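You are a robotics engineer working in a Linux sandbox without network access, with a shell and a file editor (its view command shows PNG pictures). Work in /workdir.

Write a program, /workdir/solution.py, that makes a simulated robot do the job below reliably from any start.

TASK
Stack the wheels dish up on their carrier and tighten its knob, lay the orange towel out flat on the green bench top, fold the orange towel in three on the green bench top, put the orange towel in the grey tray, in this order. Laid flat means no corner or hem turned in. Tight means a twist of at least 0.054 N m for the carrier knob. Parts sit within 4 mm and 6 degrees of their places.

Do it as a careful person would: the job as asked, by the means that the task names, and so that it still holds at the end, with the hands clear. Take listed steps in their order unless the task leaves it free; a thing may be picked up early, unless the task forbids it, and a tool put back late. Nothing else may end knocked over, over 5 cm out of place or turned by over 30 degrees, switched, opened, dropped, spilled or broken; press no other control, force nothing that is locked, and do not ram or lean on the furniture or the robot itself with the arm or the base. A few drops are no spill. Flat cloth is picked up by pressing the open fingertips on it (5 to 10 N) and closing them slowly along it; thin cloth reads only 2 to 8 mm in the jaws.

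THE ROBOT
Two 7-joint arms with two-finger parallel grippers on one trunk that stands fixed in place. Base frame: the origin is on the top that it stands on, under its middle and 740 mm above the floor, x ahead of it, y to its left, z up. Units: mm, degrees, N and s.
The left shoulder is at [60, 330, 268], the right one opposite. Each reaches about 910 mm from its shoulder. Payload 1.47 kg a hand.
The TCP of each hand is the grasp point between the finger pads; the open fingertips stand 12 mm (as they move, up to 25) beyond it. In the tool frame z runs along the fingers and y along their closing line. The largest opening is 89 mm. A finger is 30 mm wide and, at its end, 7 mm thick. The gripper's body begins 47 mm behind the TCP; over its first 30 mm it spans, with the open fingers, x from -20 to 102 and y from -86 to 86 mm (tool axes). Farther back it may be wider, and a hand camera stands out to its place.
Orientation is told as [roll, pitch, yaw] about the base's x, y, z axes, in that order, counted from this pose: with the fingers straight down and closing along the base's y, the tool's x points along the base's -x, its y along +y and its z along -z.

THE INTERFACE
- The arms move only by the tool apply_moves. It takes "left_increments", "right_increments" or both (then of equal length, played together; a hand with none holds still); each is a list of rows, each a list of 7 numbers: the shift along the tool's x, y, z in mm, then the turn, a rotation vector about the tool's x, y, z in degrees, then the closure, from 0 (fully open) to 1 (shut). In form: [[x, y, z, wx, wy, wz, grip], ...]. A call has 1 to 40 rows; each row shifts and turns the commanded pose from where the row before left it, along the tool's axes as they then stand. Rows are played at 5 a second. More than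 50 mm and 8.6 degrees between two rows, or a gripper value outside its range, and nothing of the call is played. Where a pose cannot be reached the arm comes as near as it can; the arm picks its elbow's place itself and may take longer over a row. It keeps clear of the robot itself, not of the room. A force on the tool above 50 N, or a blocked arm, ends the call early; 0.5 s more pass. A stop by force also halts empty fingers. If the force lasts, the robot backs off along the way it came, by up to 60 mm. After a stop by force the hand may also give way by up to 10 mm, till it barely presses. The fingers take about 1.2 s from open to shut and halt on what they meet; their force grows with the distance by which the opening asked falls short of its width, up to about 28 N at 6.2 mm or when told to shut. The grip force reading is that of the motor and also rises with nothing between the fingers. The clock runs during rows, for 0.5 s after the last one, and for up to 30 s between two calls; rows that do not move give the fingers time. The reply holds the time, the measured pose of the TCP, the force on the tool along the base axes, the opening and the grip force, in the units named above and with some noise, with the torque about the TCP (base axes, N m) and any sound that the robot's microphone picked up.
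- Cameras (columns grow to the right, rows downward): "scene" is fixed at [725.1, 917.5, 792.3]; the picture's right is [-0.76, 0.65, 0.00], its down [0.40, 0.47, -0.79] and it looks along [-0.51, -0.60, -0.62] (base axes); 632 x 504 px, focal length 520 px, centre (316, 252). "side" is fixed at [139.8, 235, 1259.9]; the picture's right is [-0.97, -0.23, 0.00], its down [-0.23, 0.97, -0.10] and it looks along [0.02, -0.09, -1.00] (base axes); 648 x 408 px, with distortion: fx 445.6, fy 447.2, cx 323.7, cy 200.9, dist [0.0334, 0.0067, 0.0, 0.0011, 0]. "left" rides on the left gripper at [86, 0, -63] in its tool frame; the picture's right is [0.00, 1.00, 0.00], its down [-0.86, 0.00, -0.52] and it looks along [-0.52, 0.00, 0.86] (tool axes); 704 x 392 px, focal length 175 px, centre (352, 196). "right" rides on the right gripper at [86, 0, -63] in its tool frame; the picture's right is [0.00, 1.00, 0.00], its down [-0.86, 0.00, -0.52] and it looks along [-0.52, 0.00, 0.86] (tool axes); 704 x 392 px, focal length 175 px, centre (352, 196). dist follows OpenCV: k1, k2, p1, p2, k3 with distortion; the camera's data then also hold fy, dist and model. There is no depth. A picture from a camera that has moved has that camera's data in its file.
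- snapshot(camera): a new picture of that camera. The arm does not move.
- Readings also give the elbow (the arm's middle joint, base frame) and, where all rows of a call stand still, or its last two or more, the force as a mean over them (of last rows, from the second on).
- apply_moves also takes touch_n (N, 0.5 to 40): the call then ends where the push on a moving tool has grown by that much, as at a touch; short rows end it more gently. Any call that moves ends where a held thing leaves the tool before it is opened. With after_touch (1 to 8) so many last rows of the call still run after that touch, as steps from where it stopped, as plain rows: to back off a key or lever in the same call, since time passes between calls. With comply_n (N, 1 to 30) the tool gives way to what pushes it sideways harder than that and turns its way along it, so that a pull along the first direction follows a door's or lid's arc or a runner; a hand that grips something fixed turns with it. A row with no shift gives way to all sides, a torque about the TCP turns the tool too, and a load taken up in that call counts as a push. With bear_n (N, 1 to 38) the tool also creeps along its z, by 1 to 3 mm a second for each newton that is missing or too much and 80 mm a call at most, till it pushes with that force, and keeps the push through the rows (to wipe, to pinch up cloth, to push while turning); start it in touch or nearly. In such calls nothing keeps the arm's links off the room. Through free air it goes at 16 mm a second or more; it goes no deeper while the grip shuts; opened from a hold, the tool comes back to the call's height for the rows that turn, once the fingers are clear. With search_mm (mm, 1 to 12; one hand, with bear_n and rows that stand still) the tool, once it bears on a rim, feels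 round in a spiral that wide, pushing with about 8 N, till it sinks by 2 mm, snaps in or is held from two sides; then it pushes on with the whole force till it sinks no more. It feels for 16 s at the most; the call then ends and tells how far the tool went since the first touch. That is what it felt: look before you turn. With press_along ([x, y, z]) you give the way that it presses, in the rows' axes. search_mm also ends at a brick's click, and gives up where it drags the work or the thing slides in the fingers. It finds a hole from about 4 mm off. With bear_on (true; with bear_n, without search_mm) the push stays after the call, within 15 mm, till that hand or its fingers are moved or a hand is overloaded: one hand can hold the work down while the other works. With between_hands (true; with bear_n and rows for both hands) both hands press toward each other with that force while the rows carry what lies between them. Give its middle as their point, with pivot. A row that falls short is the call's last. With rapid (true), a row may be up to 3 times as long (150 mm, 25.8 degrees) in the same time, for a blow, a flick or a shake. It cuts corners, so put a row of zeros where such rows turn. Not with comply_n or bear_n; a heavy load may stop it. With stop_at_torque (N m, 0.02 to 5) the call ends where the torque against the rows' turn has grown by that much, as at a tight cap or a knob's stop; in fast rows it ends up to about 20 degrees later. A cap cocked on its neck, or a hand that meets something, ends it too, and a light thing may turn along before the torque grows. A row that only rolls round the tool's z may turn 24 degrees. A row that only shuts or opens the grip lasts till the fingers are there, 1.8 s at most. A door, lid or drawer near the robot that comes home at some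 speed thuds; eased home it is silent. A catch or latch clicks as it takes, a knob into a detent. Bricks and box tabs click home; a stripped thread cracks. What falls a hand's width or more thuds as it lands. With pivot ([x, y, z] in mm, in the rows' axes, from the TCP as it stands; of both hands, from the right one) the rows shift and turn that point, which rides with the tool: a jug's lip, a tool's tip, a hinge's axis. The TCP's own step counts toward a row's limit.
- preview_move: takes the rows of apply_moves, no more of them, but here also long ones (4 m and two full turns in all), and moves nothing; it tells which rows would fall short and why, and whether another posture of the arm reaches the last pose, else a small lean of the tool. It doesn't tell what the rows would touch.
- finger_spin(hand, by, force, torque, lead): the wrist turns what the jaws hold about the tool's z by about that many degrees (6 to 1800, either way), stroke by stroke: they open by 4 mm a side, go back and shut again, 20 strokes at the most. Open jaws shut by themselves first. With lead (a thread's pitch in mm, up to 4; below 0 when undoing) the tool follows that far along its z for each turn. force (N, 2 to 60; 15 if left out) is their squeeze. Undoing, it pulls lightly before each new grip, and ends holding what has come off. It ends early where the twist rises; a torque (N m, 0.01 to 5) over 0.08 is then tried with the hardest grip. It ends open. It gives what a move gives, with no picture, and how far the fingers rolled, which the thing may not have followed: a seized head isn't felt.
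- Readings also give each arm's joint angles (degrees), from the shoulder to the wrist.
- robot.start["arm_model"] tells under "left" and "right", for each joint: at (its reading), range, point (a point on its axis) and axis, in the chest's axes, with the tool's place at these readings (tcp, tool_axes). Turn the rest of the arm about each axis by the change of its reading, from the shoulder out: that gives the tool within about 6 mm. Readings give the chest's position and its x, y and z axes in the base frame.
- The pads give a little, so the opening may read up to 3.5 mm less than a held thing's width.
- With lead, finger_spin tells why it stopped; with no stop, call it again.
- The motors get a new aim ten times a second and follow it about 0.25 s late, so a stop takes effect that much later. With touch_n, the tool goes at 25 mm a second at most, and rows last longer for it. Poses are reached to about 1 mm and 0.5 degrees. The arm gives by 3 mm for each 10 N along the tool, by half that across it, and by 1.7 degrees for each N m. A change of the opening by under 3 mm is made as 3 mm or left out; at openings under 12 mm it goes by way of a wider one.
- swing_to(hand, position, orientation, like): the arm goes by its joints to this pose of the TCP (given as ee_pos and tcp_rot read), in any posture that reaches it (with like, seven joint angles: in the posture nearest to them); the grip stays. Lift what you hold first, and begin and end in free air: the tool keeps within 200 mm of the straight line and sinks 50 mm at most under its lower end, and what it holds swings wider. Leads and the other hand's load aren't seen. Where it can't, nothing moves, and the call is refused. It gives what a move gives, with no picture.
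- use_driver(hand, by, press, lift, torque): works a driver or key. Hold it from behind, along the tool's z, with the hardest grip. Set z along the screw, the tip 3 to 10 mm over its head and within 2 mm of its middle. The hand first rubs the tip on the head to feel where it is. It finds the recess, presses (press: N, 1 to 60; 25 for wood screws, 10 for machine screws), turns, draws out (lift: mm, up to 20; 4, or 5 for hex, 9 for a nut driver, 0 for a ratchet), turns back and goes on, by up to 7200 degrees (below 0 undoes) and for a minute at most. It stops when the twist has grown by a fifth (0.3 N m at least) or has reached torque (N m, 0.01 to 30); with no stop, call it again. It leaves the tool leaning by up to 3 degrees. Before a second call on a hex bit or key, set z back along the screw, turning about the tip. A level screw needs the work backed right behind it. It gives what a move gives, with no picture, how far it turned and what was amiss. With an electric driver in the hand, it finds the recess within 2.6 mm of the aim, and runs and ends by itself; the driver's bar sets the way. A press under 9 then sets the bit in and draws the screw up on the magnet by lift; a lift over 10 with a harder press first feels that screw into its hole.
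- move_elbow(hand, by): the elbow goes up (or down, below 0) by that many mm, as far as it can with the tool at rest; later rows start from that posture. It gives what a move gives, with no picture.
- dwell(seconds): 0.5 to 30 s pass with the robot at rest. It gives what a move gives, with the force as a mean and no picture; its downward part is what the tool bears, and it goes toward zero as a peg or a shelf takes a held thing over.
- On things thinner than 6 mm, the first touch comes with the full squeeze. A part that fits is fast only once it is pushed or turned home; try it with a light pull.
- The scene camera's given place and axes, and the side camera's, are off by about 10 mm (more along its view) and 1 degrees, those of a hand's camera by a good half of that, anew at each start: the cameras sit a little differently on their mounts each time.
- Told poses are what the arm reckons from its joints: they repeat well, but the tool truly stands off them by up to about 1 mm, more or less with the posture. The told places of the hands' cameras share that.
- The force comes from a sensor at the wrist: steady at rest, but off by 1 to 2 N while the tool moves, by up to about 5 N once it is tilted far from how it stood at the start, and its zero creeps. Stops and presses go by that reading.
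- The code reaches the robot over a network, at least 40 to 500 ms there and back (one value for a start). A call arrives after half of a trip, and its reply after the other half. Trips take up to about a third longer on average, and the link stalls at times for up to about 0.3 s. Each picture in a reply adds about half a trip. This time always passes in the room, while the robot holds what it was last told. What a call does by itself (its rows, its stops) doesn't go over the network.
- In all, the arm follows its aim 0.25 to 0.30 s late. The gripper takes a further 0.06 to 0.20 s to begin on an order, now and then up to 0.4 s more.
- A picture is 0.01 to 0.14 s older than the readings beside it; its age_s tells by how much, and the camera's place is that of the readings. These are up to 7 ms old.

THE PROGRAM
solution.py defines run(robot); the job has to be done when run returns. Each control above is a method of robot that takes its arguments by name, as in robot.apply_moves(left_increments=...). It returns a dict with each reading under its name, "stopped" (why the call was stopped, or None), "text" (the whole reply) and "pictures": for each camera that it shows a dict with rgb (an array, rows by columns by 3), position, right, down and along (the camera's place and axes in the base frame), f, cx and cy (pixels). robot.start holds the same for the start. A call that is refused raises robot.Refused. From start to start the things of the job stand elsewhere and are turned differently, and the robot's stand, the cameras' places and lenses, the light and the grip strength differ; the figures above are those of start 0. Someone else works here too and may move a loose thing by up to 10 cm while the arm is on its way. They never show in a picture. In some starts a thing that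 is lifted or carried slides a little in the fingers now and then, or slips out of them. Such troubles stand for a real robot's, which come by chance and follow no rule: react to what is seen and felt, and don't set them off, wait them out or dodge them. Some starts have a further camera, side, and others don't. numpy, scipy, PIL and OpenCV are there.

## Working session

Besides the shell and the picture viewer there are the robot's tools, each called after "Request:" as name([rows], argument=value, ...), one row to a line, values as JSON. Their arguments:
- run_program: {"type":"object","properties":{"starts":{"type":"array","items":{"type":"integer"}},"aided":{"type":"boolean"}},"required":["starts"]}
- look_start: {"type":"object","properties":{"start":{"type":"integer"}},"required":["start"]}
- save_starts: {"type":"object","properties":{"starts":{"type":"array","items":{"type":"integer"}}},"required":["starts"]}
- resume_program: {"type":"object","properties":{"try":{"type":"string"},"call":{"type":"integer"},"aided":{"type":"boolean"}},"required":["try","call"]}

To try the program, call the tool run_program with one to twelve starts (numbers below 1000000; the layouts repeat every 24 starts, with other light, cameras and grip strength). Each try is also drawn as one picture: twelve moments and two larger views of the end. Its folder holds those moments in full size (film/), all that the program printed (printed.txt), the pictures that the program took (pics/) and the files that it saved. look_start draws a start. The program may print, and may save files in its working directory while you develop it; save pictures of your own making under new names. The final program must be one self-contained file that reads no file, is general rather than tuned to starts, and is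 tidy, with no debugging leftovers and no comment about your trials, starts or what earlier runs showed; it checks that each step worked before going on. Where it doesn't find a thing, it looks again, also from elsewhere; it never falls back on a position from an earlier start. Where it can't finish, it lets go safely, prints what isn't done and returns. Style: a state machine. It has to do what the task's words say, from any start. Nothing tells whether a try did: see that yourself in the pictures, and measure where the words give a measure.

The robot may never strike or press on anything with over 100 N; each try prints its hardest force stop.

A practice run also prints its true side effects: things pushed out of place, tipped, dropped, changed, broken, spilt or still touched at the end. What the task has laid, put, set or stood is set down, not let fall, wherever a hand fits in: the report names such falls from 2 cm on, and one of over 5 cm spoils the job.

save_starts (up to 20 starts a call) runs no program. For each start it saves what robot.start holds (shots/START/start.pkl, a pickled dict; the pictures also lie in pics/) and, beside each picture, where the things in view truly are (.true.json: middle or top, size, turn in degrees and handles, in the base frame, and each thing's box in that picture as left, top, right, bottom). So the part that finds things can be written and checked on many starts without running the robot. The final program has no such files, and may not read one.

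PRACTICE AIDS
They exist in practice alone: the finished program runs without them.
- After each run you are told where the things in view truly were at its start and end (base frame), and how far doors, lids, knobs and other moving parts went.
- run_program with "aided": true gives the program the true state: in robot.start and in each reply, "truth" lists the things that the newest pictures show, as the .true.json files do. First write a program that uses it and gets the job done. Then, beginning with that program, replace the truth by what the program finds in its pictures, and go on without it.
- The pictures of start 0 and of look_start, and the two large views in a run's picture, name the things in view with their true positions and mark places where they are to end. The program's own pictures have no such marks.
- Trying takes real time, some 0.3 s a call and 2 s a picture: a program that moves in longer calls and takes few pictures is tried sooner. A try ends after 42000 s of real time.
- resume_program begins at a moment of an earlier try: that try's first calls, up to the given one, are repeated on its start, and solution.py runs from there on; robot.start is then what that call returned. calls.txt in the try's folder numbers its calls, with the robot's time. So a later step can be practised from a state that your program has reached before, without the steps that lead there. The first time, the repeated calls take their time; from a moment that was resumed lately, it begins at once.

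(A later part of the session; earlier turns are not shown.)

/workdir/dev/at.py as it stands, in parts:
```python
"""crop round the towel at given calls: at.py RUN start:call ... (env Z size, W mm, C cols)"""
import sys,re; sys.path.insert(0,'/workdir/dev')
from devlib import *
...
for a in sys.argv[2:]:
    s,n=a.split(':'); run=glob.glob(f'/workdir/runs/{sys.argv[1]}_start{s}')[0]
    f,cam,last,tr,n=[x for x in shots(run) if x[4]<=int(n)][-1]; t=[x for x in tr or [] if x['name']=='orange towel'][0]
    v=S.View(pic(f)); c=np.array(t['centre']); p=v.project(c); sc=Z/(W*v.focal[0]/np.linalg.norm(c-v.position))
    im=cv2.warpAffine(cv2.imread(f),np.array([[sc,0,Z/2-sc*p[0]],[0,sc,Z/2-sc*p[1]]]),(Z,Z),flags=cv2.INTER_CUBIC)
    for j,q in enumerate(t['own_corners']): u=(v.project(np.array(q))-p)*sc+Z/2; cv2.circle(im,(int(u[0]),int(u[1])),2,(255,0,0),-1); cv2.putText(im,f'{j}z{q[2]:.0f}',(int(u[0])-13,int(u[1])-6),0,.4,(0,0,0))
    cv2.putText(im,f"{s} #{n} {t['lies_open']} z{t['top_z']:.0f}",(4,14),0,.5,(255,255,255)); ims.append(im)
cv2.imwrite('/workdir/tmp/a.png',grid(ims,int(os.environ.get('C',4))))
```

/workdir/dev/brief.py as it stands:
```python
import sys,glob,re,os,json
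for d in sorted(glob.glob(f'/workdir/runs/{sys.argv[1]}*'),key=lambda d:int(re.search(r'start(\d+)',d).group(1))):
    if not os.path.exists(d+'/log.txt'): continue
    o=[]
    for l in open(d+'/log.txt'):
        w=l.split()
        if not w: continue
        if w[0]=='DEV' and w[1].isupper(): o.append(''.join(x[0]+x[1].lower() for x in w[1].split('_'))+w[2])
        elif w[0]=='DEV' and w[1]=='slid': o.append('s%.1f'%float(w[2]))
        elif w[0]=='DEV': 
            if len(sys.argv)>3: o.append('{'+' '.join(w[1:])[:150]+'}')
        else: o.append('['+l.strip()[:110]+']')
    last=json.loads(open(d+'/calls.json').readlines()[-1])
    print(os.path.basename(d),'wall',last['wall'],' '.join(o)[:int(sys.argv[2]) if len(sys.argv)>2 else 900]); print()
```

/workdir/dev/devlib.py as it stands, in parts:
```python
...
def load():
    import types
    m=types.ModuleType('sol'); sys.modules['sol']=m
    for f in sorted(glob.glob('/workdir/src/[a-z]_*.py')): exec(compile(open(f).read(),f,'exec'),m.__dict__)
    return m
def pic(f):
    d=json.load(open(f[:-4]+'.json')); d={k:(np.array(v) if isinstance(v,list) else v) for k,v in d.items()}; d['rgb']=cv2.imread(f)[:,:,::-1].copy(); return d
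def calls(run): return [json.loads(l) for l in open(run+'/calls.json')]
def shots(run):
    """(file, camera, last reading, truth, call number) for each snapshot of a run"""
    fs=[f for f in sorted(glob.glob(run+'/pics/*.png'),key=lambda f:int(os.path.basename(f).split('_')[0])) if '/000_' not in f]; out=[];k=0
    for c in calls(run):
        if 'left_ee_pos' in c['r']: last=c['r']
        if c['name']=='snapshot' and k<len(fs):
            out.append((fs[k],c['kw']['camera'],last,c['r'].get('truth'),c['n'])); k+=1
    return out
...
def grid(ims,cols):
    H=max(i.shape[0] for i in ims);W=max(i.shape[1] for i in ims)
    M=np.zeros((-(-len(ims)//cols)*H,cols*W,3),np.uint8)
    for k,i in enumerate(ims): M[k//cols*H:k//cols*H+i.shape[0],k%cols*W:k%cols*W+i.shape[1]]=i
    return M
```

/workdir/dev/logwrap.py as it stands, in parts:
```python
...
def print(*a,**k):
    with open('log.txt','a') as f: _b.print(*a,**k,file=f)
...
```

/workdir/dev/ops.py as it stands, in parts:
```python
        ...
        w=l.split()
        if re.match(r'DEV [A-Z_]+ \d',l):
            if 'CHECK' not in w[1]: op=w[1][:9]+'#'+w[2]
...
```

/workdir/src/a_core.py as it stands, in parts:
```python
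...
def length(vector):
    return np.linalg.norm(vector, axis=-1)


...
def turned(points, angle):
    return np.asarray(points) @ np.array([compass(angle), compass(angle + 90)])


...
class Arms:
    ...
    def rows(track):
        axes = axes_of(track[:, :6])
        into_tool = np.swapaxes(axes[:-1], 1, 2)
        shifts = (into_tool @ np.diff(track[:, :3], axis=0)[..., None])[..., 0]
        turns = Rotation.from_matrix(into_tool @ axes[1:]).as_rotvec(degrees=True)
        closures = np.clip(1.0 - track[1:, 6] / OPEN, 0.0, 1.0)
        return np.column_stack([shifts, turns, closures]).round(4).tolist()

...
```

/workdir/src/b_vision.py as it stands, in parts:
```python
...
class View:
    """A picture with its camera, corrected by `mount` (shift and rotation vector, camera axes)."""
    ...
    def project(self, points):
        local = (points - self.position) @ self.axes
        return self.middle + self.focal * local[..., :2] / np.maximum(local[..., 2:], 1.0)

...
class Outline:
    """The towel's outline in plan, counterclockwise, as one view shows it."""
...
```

View /workdir/tmp/a.png

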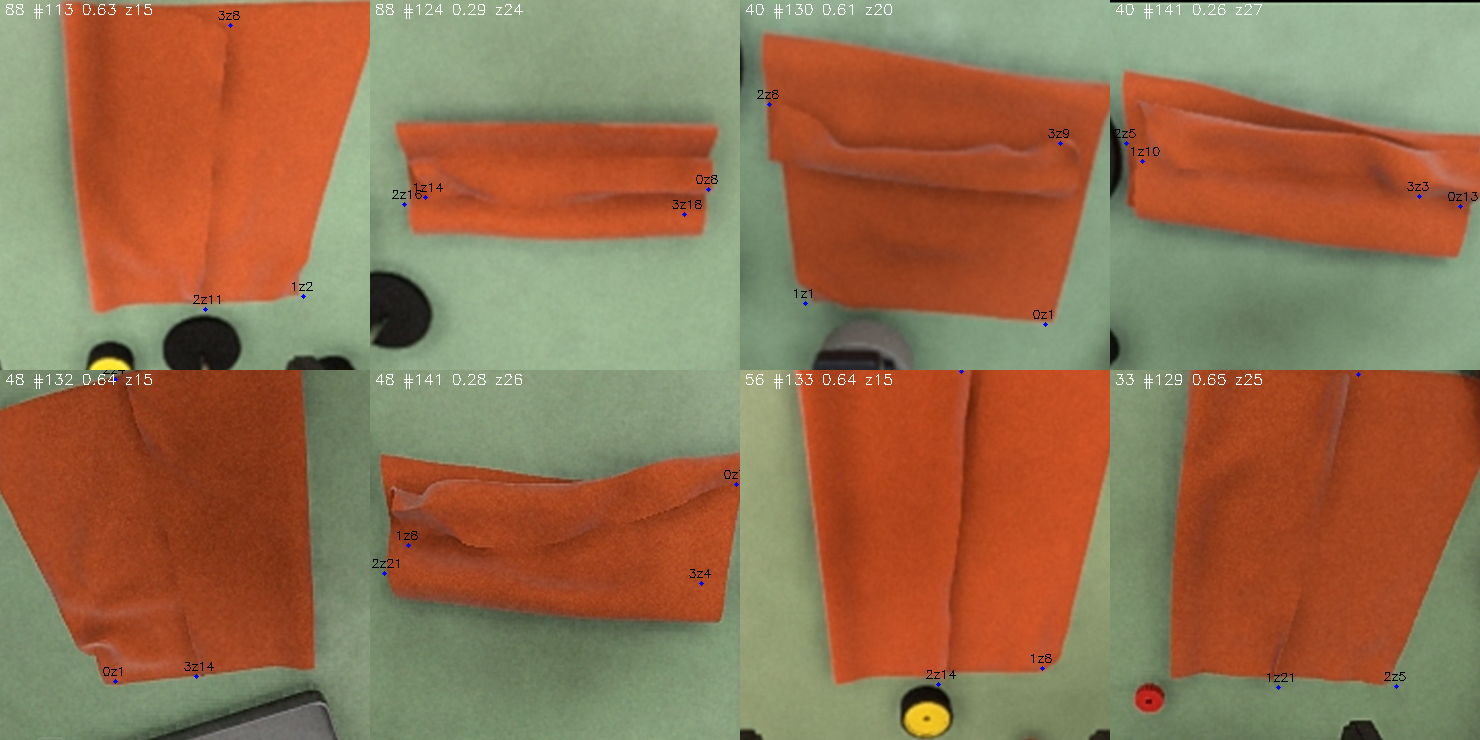

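```bash
cd /workdir; cat > dev/ear.py <<'E'
"""close-ups of the nearest own corner in low hand views: ear.py RUN start:from:to ..."""
import sys; sys.path.insert(0,'/workdir/dev')
from devlib import *
S=load(); ims=[]; Z=240
for a in sys.argv[2:]:
    s,n0,n1=a.split(':'); run=f'/workdir/runs/{sys.argv[1]}_start{s}'
    for f,cam,last,tr,n in shots(run):
        t=[x for x in tr or [] if x['name']=='orange towel']
        if not int(n0)<=n<=int(n1) or cam=='scene' or last[cam+'_ee_pos'][2]>120 or not t: continue
        v=S.View(pic(f)); C=np.array(t[0]['own_corners']); j=np.linalg.norm(C-last[cam+'_ee_pos'],axis=1).argmin(); c=C[j]; p=v.project(c); sc=Z/(110*175/np.linalg.norm(c-v.position))
        im=cv2.warpAffine(cv2.imread(f),np.array([[sc,0,Z/2-sc*p[0]],[0,sc,Z/2-sc*p[1]]]),(Z,Z),flags=cv2.INTER_CUBIC); cv2.circle(im,(Z//2,Z//2),2,(255,0,0),-1)
        d=[np.linalg.norm((c-C[(j+k)%4])[:2]) for k in (1,-1)]
        cv2.putText(im,f"{s}#{n} c{j} z{c[2]:.0f} {min(d):.0f} {max(d):.0f}",(4,14),0,.5,(255,255,255)); ims.append(im)
cv2.imwrite('/workdir/tmp/a.png',grid(ims,6))
E
python3 dev/ear.py 007 56:64:135 40:107:135 88:86:116 24:65:90 64:58:80 48:106:135
```

```text
(no output)
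```

View /workdir/tmp/a.png

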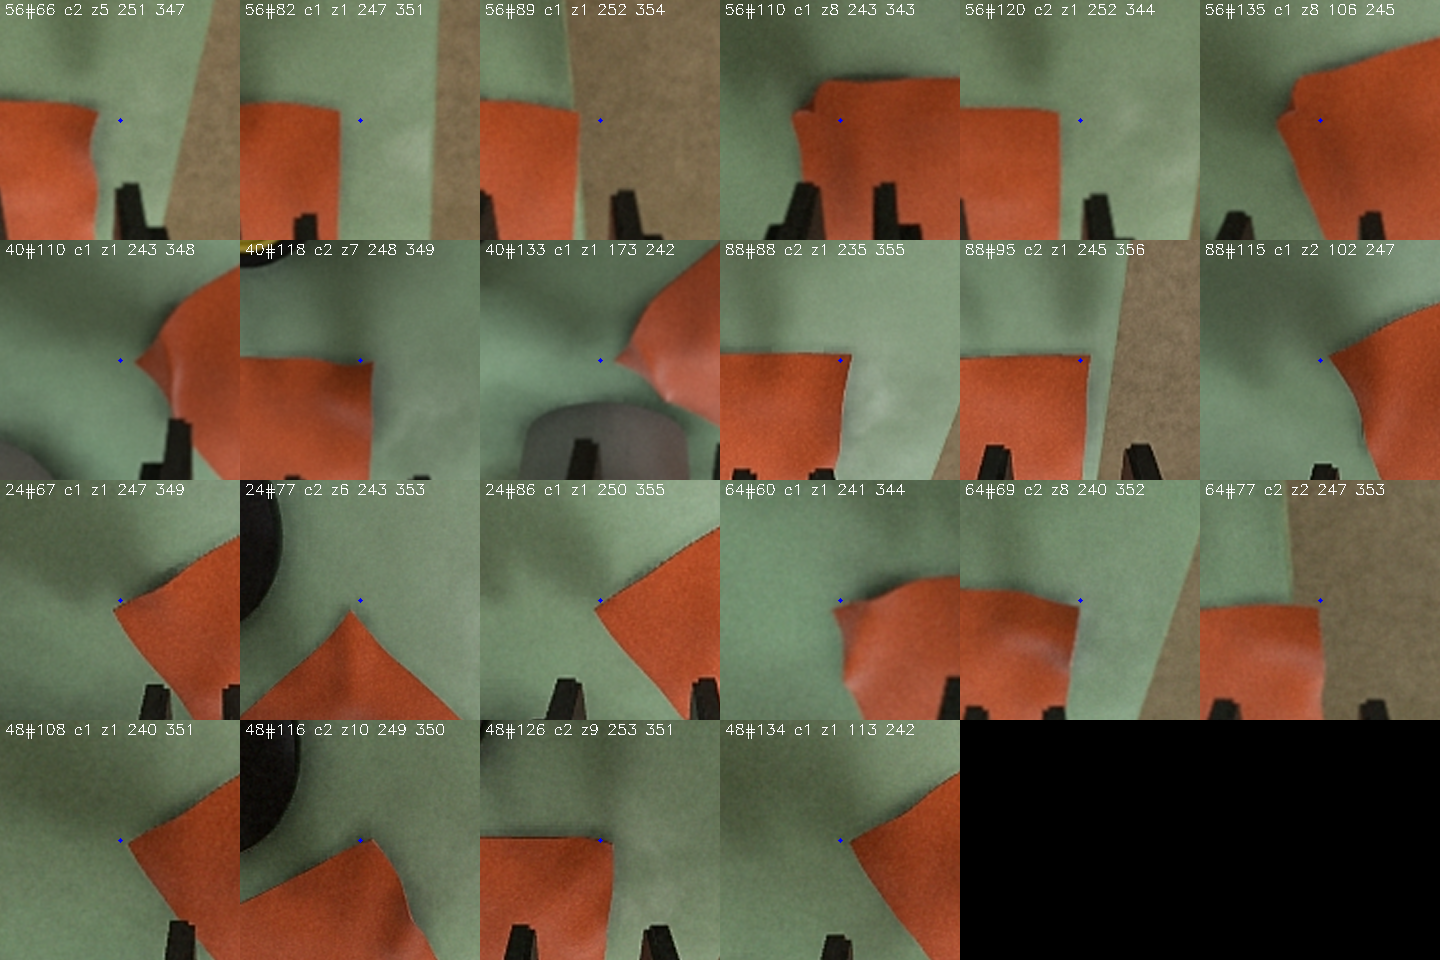

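```bash
cd /workdir; cut -c1-170 runs/007_start41/log.txt | head -12; python3 dev/show.py 007_start41 26 34 r | cut -c1-190; echo; python3 dev/brief.py 007_start18 1200; python3 - <<'E'
import sys; sys.path.insert(0,'dev')
from devlib import *
last=None
for c in calls('runs/007_start33'):
    r=c['r']; t=[t for t in r.get('truth',[]) if t['name']=='grey tray' and 'top' in t]
    if t and (t[0]['top'],t[0]['yaw'])!=last: last=(t[0]['top'],t[0]['yaw']); print(c['n'],last)
    if r.get('stopped') and 'changed by' not in r['stopped']: print(c['n'],r['stopped'][:150])
E
grep -n "DEV [A-Z]" runs/007_start33/log.txt | cut -d' ' -f2,3 | tr '\n' ' '
```

```text
DEV outline [290. -42. -33. 220. 214.  35.] True
DEV SPREAD_AUTO 24 44.0
DEV corners 2.05 -41 [array([419., -18.]), array([ 316., -157.])]
DEV pinch [array([419., -18.,  24.,  38.,   0.,   0.]), array([ 311., -158.,   25.,  197.,    7.,    2.])]
DEV widths [2.3, 4.2]
DEV carry -1.4 [290. -42. 367.  52. 169.]
SPREAD_AUTO the towel slipped out
Traceback (most recent call last):
  File "solution.py", line 1801, in run
    try: _run(_Logged(robot))
         ~~~~^^^^^^^^^^^^^^^^
  File "solution.py", line 1783, in run
26 snap camera=left  
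27 t=52 apply_ left=7 right=7 |r [314.5 -156.3 29.2] [-0 7 17] w35.3 F[0.7 -2.8 11.7] Tz-0.02 g3  
28 t=53 apply_ left=1 right=1 |r [314.4 -156.2 29.4] [-0 7 17] w35.0 F[3.0 -1.0 8.0] Tz0.0 g2  
29 t=61 apply_ left=5 right=5 |r [313.7 -155.8 30.4] [0 7 17] w4.2 F[-0.7 -0.2 11.2] Tz-0.21 g21  
30 t=66 apply_ left=18 right=18 |r [236.2 -107.8 390.6] [0 0 12] w4.6 F[0.2 -0.7 -4.1] Tz0.0 g21  
31 t=70 apply_ left=32 right=32 touch_n=2.0 |r [214.8 -134.3 390.6] [0 0 12] w4.6 F[0.2 -0.8 -3.9] Tz-0.01 g20 stopped in row 14 (right hand): the force on the tool changed by as mu 
32 t=78 apply_ right=40 touch_n=5.0 |r [215.8 -134.9 235.3] [-0 0 13] w4.2 F[2.2 0.6 -2.6] Tz0.22 g21 stopped in row 34 (right hand): the force on the tool changed by as mu the right upper a
33 t=80 apply_ left=2  
34 t=81 apply_ right=2 |r [215.8 -135.2 235.5] [-0 -0 12] w28.5 F[0.2 -0.9 -0.3] Tz-0.01 g0  

007_start18 wall 1746.4 Su0 ChCa24 PiPa26 BrOvRo33 snan ThWh36 ChCa41 PiPa45 BrOvRo53 s0.2 ThWh56 ChCa60 PiPa64 BrOvRo71 s0.7 ThWh74 ChCa78 PiPa82 BrOvRo89 s0.7 ThWh92 ChCa95 PiPa99 SeAs109 [SET_ASIDE: the left arm fell short of its goal] FrHa110 Su113 ChCa122 PiPa124 BrOvRo132 [BRING_OVER_ROD: the right arm fell short of its goal] SeAs134 ChCa138 PiPa140 BrOvRo147 [BRING_OVER_ROD: the right arm fell short of its goal] SeAs148 ChCa152 PiPa154 BrOvRo161 [BRING_OVER_ROD: the right arm fell short of its goal] SeAs162 ChCa166 PiPa168 [Not done: tighten the knob, lay the towel out flat, fold the towel in three, put the towel in the tray]

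0 ([303.0, -460.0, 4.0], 77.0)
104 ([303.0, -461.0, 4.0], 78.0)
107 ([303.0, -462.0, 4.0], 78.0)
135 ([272.0, -480.0, 4.0], 65.0)
135 stopped in row 4 (right hand): the force on the tool passed its limit at 50 N (the readings are from after the stop); the commanded pose is now the me
136 ([411.0, -383.0, 8.0], 64.0)
137 ([429.0, -369.0, 7.0], 57.0)
156 ([435.0, -366.0, 4.0], 55.0)
SPREAD_AUTO 28 SPREAD_AUTO 41 SPREAD_LL 56 DRAG_BACK 70 SPREAD_SS 86 DRAG_BACK 98 FOLD 116 FOLD 129 STOW_XY 148 
```

```bash
cd /workdir; sed -n '/FOLD 129/,/STOW/p' runs/007_start33/log.txt | cut -c1-170; python3 dev/show.py 007_start33 130 136 r | cut -c1-130; cat > dev/short.py <<'E'
"""calls that fell short or leant: short.py RUN [starts]"""
import sys; sys.path.insert(0,'/workdir/dev')
from devlib import *
I=lambda v:'['+' '.join('%.0f'%x for x in v)+']'
for run in [f'/workdir/runs/{sys.argv[1]}_start{s}' for s in sys.argv[2:]] or sorted(glob.glob(f'/workdir/runs/{sys.argv[1]}*')):
    k=0
    for c in calls(run):
        r=c['r']; t=[l for l in r.get('text','').split('\n') if 'out of reach' in l or 'leant' in l]
        if t and c['name']!='move_elbow' and k<5:
            k+=1; print(run.split('start')[1],c['n'],*[h[0]+I(r[h+'_ee_pos'])+I(r[h+'_tcp_rot'])+I(r[h+'_joint angles']) for h in('left','right')],t[0][0],t[0][-95:])
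E
python3 dev/short.py 007 18 24 33 56 88 40 64 48 80 32 12
```

```text
DEV FOLD 129 350.4
DEV pinch [array([  72., -143.,   26., -191.,   15.,   -3.]), array([ 209., -339.,   30.,  -26.,   20.,  -10.])]
DEV widths [1.9, 7.9]
DEV carry -2.2 [ 272. -144.    6.  125.  236.]
DEV outline [ 306. -133.  -59.  261.  113.   27.] True
DEV shape 2 37 0.848
DEV STOW_XY 148 400.9
130 t=358 apply_ left=17 right=17 rapid=True |r [208.3 -337.9 89.9] [-0 -22 154] w33.6 F[0.0 0.1 0.3] Tz0.01 g0  
131 snap camera=left  
132 t=361 apply_ left=7 right=7 |r [209.0 -339.8 32.3] [0 -22 154] w34.1 F[-2.2 1.4 9.3] Tz0.02 g0  
133 t=362 apply_ left=1 right=1 |r [209.1 -339.8 32.2] [0 -22 154] w34.1 F[-2.9 1.8 9.4] Tz0.0 g1  
134 t=363 apply_ left=1 right=1 |r [209.1 -339.8 32.4] [0 -22 154] w33.6 F[-1.7 1.7 5.9] Tz0.0 g0  
135 t=366 apply_ left=5 right=5 |r [210.1 -339.3 32.9] [0 -22 155] w7.9 F[-0.4 0.4 0.3] Tz0.02 g0 stopped in row 4 (right hand): t
136 t=371 apply_ left=16 right=16 |r [342.7 -239.6 37.3] [-0 1 155] w4.1 F[-2.6 -2.0 16.2] Tz-0.04 g23  
18 134 l[97 758 240][0 -0 -95][-82 -8 -3 123 -1 64 0] r[221 232 203][-0 0 123][60 24 17 91 -8 66 135] r the arm can: row 10 (row 10: the arm would meet the other arm; short by 4.0 mm and 0.0 degrees)
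18 148 l[97 758 240][0 -0 -95][-82 -8 -3 123 -1 64 0] r[225 243 124][-0 0 -126][50 33 29 93 -18 58 31] r  the arm can: row 6 (row 6: the arm would meet the other arm; short by 20.0 mm and 2.0 degrees)
18 162 l[97 758 240][0 -0 -95][-81 -8 -3 123 -1 64 0] r[221 239 122][0 0 -126][49 33 31 95 -19 58 32] r  the arm can: row 6 (row 6: the arm would meet the other arm; short by 25.0 mm and 2.0 degrees)
24 127 l[326 187 32][22 11 -90][-27 -17 63 169 -46 9 170] r[329 -19 31][0 0 103][45 11 4 141 -2 28 127] l  arm can: row 17 (row 17: the arm would meet the robot's body; short by 4.0 mm and 2.0 degrees)
33 104 l[100 -161 27][-0 -0 -36][56 26 30 123 -23 35 -115] r[221 -319 29][-0 -15 128][18 -35 -42 181 -21 41 54] l s the arm can: row 7 (row 7: the arm would meet the other arm; short by 4.0 mm and 0.0 degrees)
12 177 l[104 -187 165][-0 0 -167][55 15 32 111 -10 56 106] r[98 -759 240][-0 -0 95][-82 -8 -3 123 -0 64 -0] l s the arm can: row 2 (row 2: the arm would meet the other arm; short by 5.0 mm and 0.0 degrees)
12 178 l[105 -187 165][-0 0 -166][55 15 32 111 -10 56 106] r[98 -759 240][-0 -0 95][-82 -8 -3 123 -0 64 -0] l the arm can: row 1 (row 1: the arm would meet the other arm; short by 26.0 mm and 14.0 degrees)
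12 179 l[105 -187 165][-0 0 -166][55 15 32 111 -10 56 106] r[98 -759 240][-0 -0 95][-82 -8 -3 123 -0 64 -0] l  the arm can: row 2 (row 2: the arm would meet the other arm; short by 10.0 mm and 0.0 degrees)
```

```bash
cd /workdir; python3 dev/show.py 007_start18 108 110 lj | cut -c1-150; python3 dev/show.py 007_start24 124 129 lj | cut -c1-150; python3 dev/show.py 007_start88 103 112 lj | cut -c1-125; for s in 32 56 80 40 64 88 24 48 33 12 18; do grep -c '"name": "move_elbow"' runs/007_start$s/calls.json; done | tr '\n' ' '; sed -n '/FOLD 133/,/STOW/p' runs/007_start56/log.txt | cut -c1-170
```

```text
108 t=174 move_e hand=left by=250 |l [155.8 426.6 62.7] [-1 -22 -136] w29.2 J[-32 -33 -15 174 -10 60 7] E[-46 280 542]  left hand out of reach, approa
109 t=174 apply_ left=1 |l [154.7 426.7 78.5] [-1 -22 -135] w29.2 J[-32 -37 -14 173 -10 66 8] E[-61 268 533]  
110 t=178 apply_ left=15 rapid=True |l [168.6 69.2 70.4] [-1 -22 -120] w29.2 J[31 -25 32 170 61 38 70] E[-26 350 552]  
124 t=285 apply_ left=7 right=7 |l [188.1 190.2 28.5] [0 15 -92] w34.0 J[66 -20 -13 174 -22 39 160] E[49 384 561]  
125 t=286 apply_ left=1 right=1 |l [188.0 190.3 28.5] [0 15 -92] w34.0 J[66 -20 -13 174 -23 39 160] E[49 384 561]  
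126 t=294 apply_ left=5 right=5 |l [187.8 190.6 27.8] [-0 15 -92] w2.7 J[65 -20 -14 174 -22 39 160] E[49 383 561]  
127 t=299 apply_ left=17 right=17 |l [325.5 187.4 31.8] [22 11 -90] w2.7 J[-27 -17 63 169 -46 9 170] E[27 260 555]  left hand out of reach, approached
128 t=304 apply_ left=11 right=11 |l [378.1 187.6 99.3] [22 11 -90] w33.7 J[-9 -22 43 164 -17 20 138] E[-8 283 554]  
129 t=307 apply_ right=13 left=13 rapid=True |l [281.5 92.5 253.4] [2 -2 176] w88.7 J[38 -30 6 140 6 70 37] E[-23 387 548]  
103 t=259 apply_ left=1 right=1 |l [290.0 44.7 99.5] [0 -0 -91] w34.1 J[65 -7 -14 148 -3 39 143] E[77 324 565]  
104 t=262 apply_ left=5 right=5 rapid=True |l [353.0 194.6 214.4] [0 0 -102] w88.9 J[59 -33 -30 145 -18 65 118] E[20 448 539]
105 t=263 move_e hand=left by=250 |l [353.8 194.8 214.0] [0 0 -102] w88.9 J[53 -31 -26 145 -15 64 115] E[12 433 543]  left ha
106 t=264 apply_ left=1 right=1 rapid=True |l [364.2 243.9 217.2] [0 -0 -106] w88.9 J[50 -35 -30 146 -18 66 106] E[-5 446 534
107 t=265 move_e hand=left by=250 |l [364.2 243.4 217.5] [0 0 -106] w88.9 J[43 -33 -24 146 -14 65 102] E[-12 427 540]  left h
108 t=266 apply_ left=1 right=1 rapid=True |l [373.1 291.4 221.0] [0 0 -110] w88.9 J[40 -35 -29 146 -18 67 93] E[-23 433 535]
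109 t=267 move_e hand=left by=250 |l [373.1 291.5 220.9] [0 0 -110] w88.9 J[35 -33 -24 146 -14 66 90] E[-27 417 539]  left ha
110 t=268 apply_ left=2 right=2 rapid=True |l [387.8 392.4 227.2] [0 0 -118] w88.9 J[30 -33 -35 142 -20 68 69] E[-33 418 537]
111 t=270 move_e hand=left by=250 |l [387.9 391.3 227.0] [0 0 -118] w88.9 J[8 -28 -16 142 -8 65 59] E[-30 357 551]  left hand
112 t=271 apply_ left=5 right=5 rapid=True |l [357.6 639.3 240.4] [0 0 -134] w88.9 J[0 -12 -44 124 -9 65 7] E[39 366 563]  
10 20 9 17 10 15 12 16 15 9 8 DEV FOLD 133 349.4
DEV pinch [array([147.,  26.,  24.,  72.,   0.,   0.]), array([ 144., -143.,   25.,  -78.,   -2.,    7.])]
DEV widths [2.9, 0.0]
DEV outline [234. -63.  86. 274. 228.  64.] True
DEV shape 2 18 0.929
DEV STOW_XY 142 375.6
```

```bash
cd /workdir; cat > tmp/t2.py <<'E'
import sys,re; sys.path.insert(0,'/workdir/dev')
from devlib import *
S=load(); rows=[]
for run in sorted(glob.glob('/workdir/runs/00[67]*')):
    L=open(run+'/log.txt').read().split('\n'); SH=shots(run); seen=set()
    for i,l in enumerate(L):
        if not l.startswith('DEV outline'): continue
        nx=next((int(m.split()[2]) for m in L[i:] if re.match(r'DEV [A-Z_]+ \d',m)),10**6); v=[float(x) for x in re.findall(r'-?\d+',l)]
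        f,cam,last,tr,n=[s for s in SH if s[4]<=nx and s[1]!='scene'][-1]; t=[x for x in tr or [] if x['name']=='orange towel']
        if not t or t[0]['lies_open']<.93 or str(t[0]['own_corners']) in seen: continue
        t=t[0]; seen.add(str(t['own_corners'])); c=np.array(t['own_corners']); d=np.linalg.norm((c-np.roll(c,-1,0))[:,:2],axis=1); de=([254,356,254,356]-d)
        O=S.Outline(S.View(pic(f)),np.array(v[:2])); b=O.box; k=v[3]/b.length; P=S.turned(O.points-b.centre,-b.angle)*k
        tips=np.array([P[(P@q).argmax()] for q in ((1,1),(1,-1),(-1,-1),(-1,1))]); e=[254,356,254,356]-S.length(tips-np.roll(tips,-1,0))
        dent=np.minimum(b.length*k/2-abs(P[:,0]),b.width*k/2-abs(P[:,1])).max(); dg=437-np.array([S.length(tips[0]-tips[2]),S.length(tips[1]-tips[3])])
        rows.append((de.max(),f"{run[-11:].replace('_start','/')}#{n} true {de[::2].max():.0f},{de[1::2].max():.0f} z{t['top_z']:.0f} {t['lies_open']} | est {e[::2].max():.0f},{e[1::2].max():.0f} dg {dg.max():.0f} dent {dent:.0f} fill {O.area/b.length/b.width:.3f} A {O.area*k*k/904:.0f}"))
for r in sorted(rows): print(r[1])
E
python3 tmp/t2.py
```

```text
007/24#84 true 5,3 z9 1.0 | est 10,11 dg 12 dent 6 fill 0.973 A 98
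007/64#75 true 7,6 z10 0.99 | est 9,16 dg 24 dent 21 fill 0.938 A 97
007/40#116 true 8,7 z12 1.0 | est 10,24 dg 25 dent 14 fill 0.962 A 99
007/12#237 true 8,10 z12 0.98 | est 9,18 dg 15 dent 12 fill 0.952 A 96
007/33#98 true 1,11 z13 1.0 | est 2,7 dg 7 dent 8 fill 0.971 A 99
007/24#75 true 11,4 z11 0.99 | est 8,13 dg 14 dent 6 fill 0.969 A 97
007/40#107 true 11,8 z12 0.99 | est 7,25 dg 26 dent 15 fill 0.960 A 99
007/56#118 true 9,12 z8 1.0 | est 3,7 dg 8 dent 8 fill 0.979 A 102
006/40#54 true 10,12 z12 0.98 | est 17,14 dg 24 dent 10 fill 0.961 A 96
007/56#108 true 11,13 z8 1.0 | est 10,4 dg 10 dent 8 fill 0.979 A 101
007/88#93 true 9,13 z10 1.0 | est 13,12 dg 27 dent 14 fill 0.958 A 98
007/33#56 true 3,14 z15 0.99 | est 8,19 dg 18 dent 8 fill 0.958 A 96
007/64#67 true 14,9 z18 0.98 | est 16,11 dg 25 dent 13 fill 0.946 A 97
007/48#66 true 6,15 z11 0.97 | est 12,19 dg 20 dent 12 fill 0.962 A 95
007/80#93 true 6,16 z12 0.98 | est 6,18 dg 27 dent 14 fill 0.956 A 97
007/56#87 true 4,16 z16 1.0 | est 5,3 dg 4 dent 8 fill 0.966 A 103
007/24#65 true 17,12 z12 0.97 | est 13,17 dg 22 dent 10 fill 0.960 A 95
007/64#58 true 14,17 z18 0.96 | est 16,28 dg 40 dent 16 fill 0.941 A 95
007/56#80 true 7,17 z17 0.99 | est 7,7 dg 13 dent 8 fill 0.979 A 101
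007/88#86 true 19,19 z19 0.99 | est 12,31 dg 37 dent 17 fill 0.959 A 97
007/48#82 true 9,20 z17 0.95 | est 12,14 dg 13 dent 11 fill 0.954 A 95
007/33#86 true 0,20 z16 0.99 | est 3,8 dg 10 dent 8 fill 0.965 A 98
007/33#70 true 2,22 z16 0.99 | est 2,12 dg 9 dent 8 fill 0.965 A 98
007/40#81 true 20,23 z22 0.97 | est 12,9 dg 18 dent 19 fill 0.938 A 100
007/88#47 true 25,20 z21 0.97 | est 30,16 dg 36 dent 19 fill 0.960 A 95
007/48#106 true 14,27 z14 0.96 | est 19,13 dg 17 dent 14 fill 0.954 A 95
007/64#83 true 9,27 z6 0.93 | est 9,40 dg 44 dent 14 fill 0.950 A 89
006/24#65 true 7,28 z15 0.96 | est 3,27 dg 20 dent 10 fill 0.957 A 94
007/48#124 true 11,28 z13 0.98 | est 20,22 dg 22 dent 18 fill 0.954 A 95
007/48#114 true 9,29 z14 0.98 | est 15,23 dg 22 dent 20 fill 0.954 A 95
007/40#93 true 18,30 z22 0.98 | est 15,21 dg 24 dent 22 fill 0.933 A 99
007/33#116 true 16,30 z31 1.0 | est 9,12 dg 16 dent 12 fill 0.961 A 99
006/24#81 true 2,30 z15 0.96 | est 2,20 dg 15 dent 7 fill 0.959 A 95
006/40#39 true 30,32 z18 0.96 | est 27,20 dg 25 dent 18 fill 0.940 A 95
007/40#54 true 32,12 z18 0.97 | est 27,11 dg 23 dent 16 fill 0.958 A 96
007/56#64 true 14,35 z14 0.98 | est 9,21 dg 16 dent 14 fill 0.964 A 99
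007/64#42 true 36,20 z18 0.95 | est 27,21 dg 36 dent 18 fill 0.951 A 93
007/80#80 true 21,36 z17 0.98 | est 2,34 dg 36 dent 21 fill 0.952 A 97
007/80#100 true 5,36 z12 0.94 | est 1,44 dg 37 dent 9 fill 0.959 A 91
007/88#72 true 27,38 z21 0.98 | est 4,34 dg 38 dent 19 fill 0.931 A 98
007/88#62 true 32,39 z21 0.97 | est 4,35 dg 40 dent 21 fill 0.926 A 97
006/40#75 true 11,45 z11 0.94 | est 12,35 dg 39 dent 11 fill 0.965 A 91
007/32#67 true 27,45 z36 0.95 | est 26,19 dg 26 dent 22 fill 0.940 A 99
006/39#106 true 27,51 z19 0.95 | est 12,37 dg 48 dent 30 fill 0.904 A 94
007/32#87 true 30,53 z36 0.94 | est 27,22 dg 35 dent 25 fill 0.939 A 97
006/31#60 true 8,67 z19 0.94 | est 11,36 dg 36 dent 19 fill 0.941 A 92
```

```bash
cd /workdir; python3 - <<'E'
import sys; sys.path.insert(0,'dev')
from devlib import *
R={run:[(c['wall'],c['r']['clock']) for c in calls(run) if 'clock' in c['r']] for run in glob.glob('runs/007*')}
print(sorted(round(v[-1][0]) for v in R.values()))
for run in sorted(R,key=lambda r:-R[r][-1][0])[:2]:
    w,t=np.array(R[run]).T; g=np.arange(0,t[-1],40); print(run,np.diff(np.interp(g,t,w)).round()/40)
E
```

```text
[877, 1746, 3730, 4024, 4079, 4118, 4192, 4262, 4836, 5047, 5324, 5630]
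runs/007_start56 [ 4.3 15.1 14.3 18.8 15.   7.5 13.8  6.  13.7 12.9 19.2]
runs/007_start33 [ 4.2 11.6 11.2 15.3 17.4  7.2 13.2  6.6  8.5 13.2]
```

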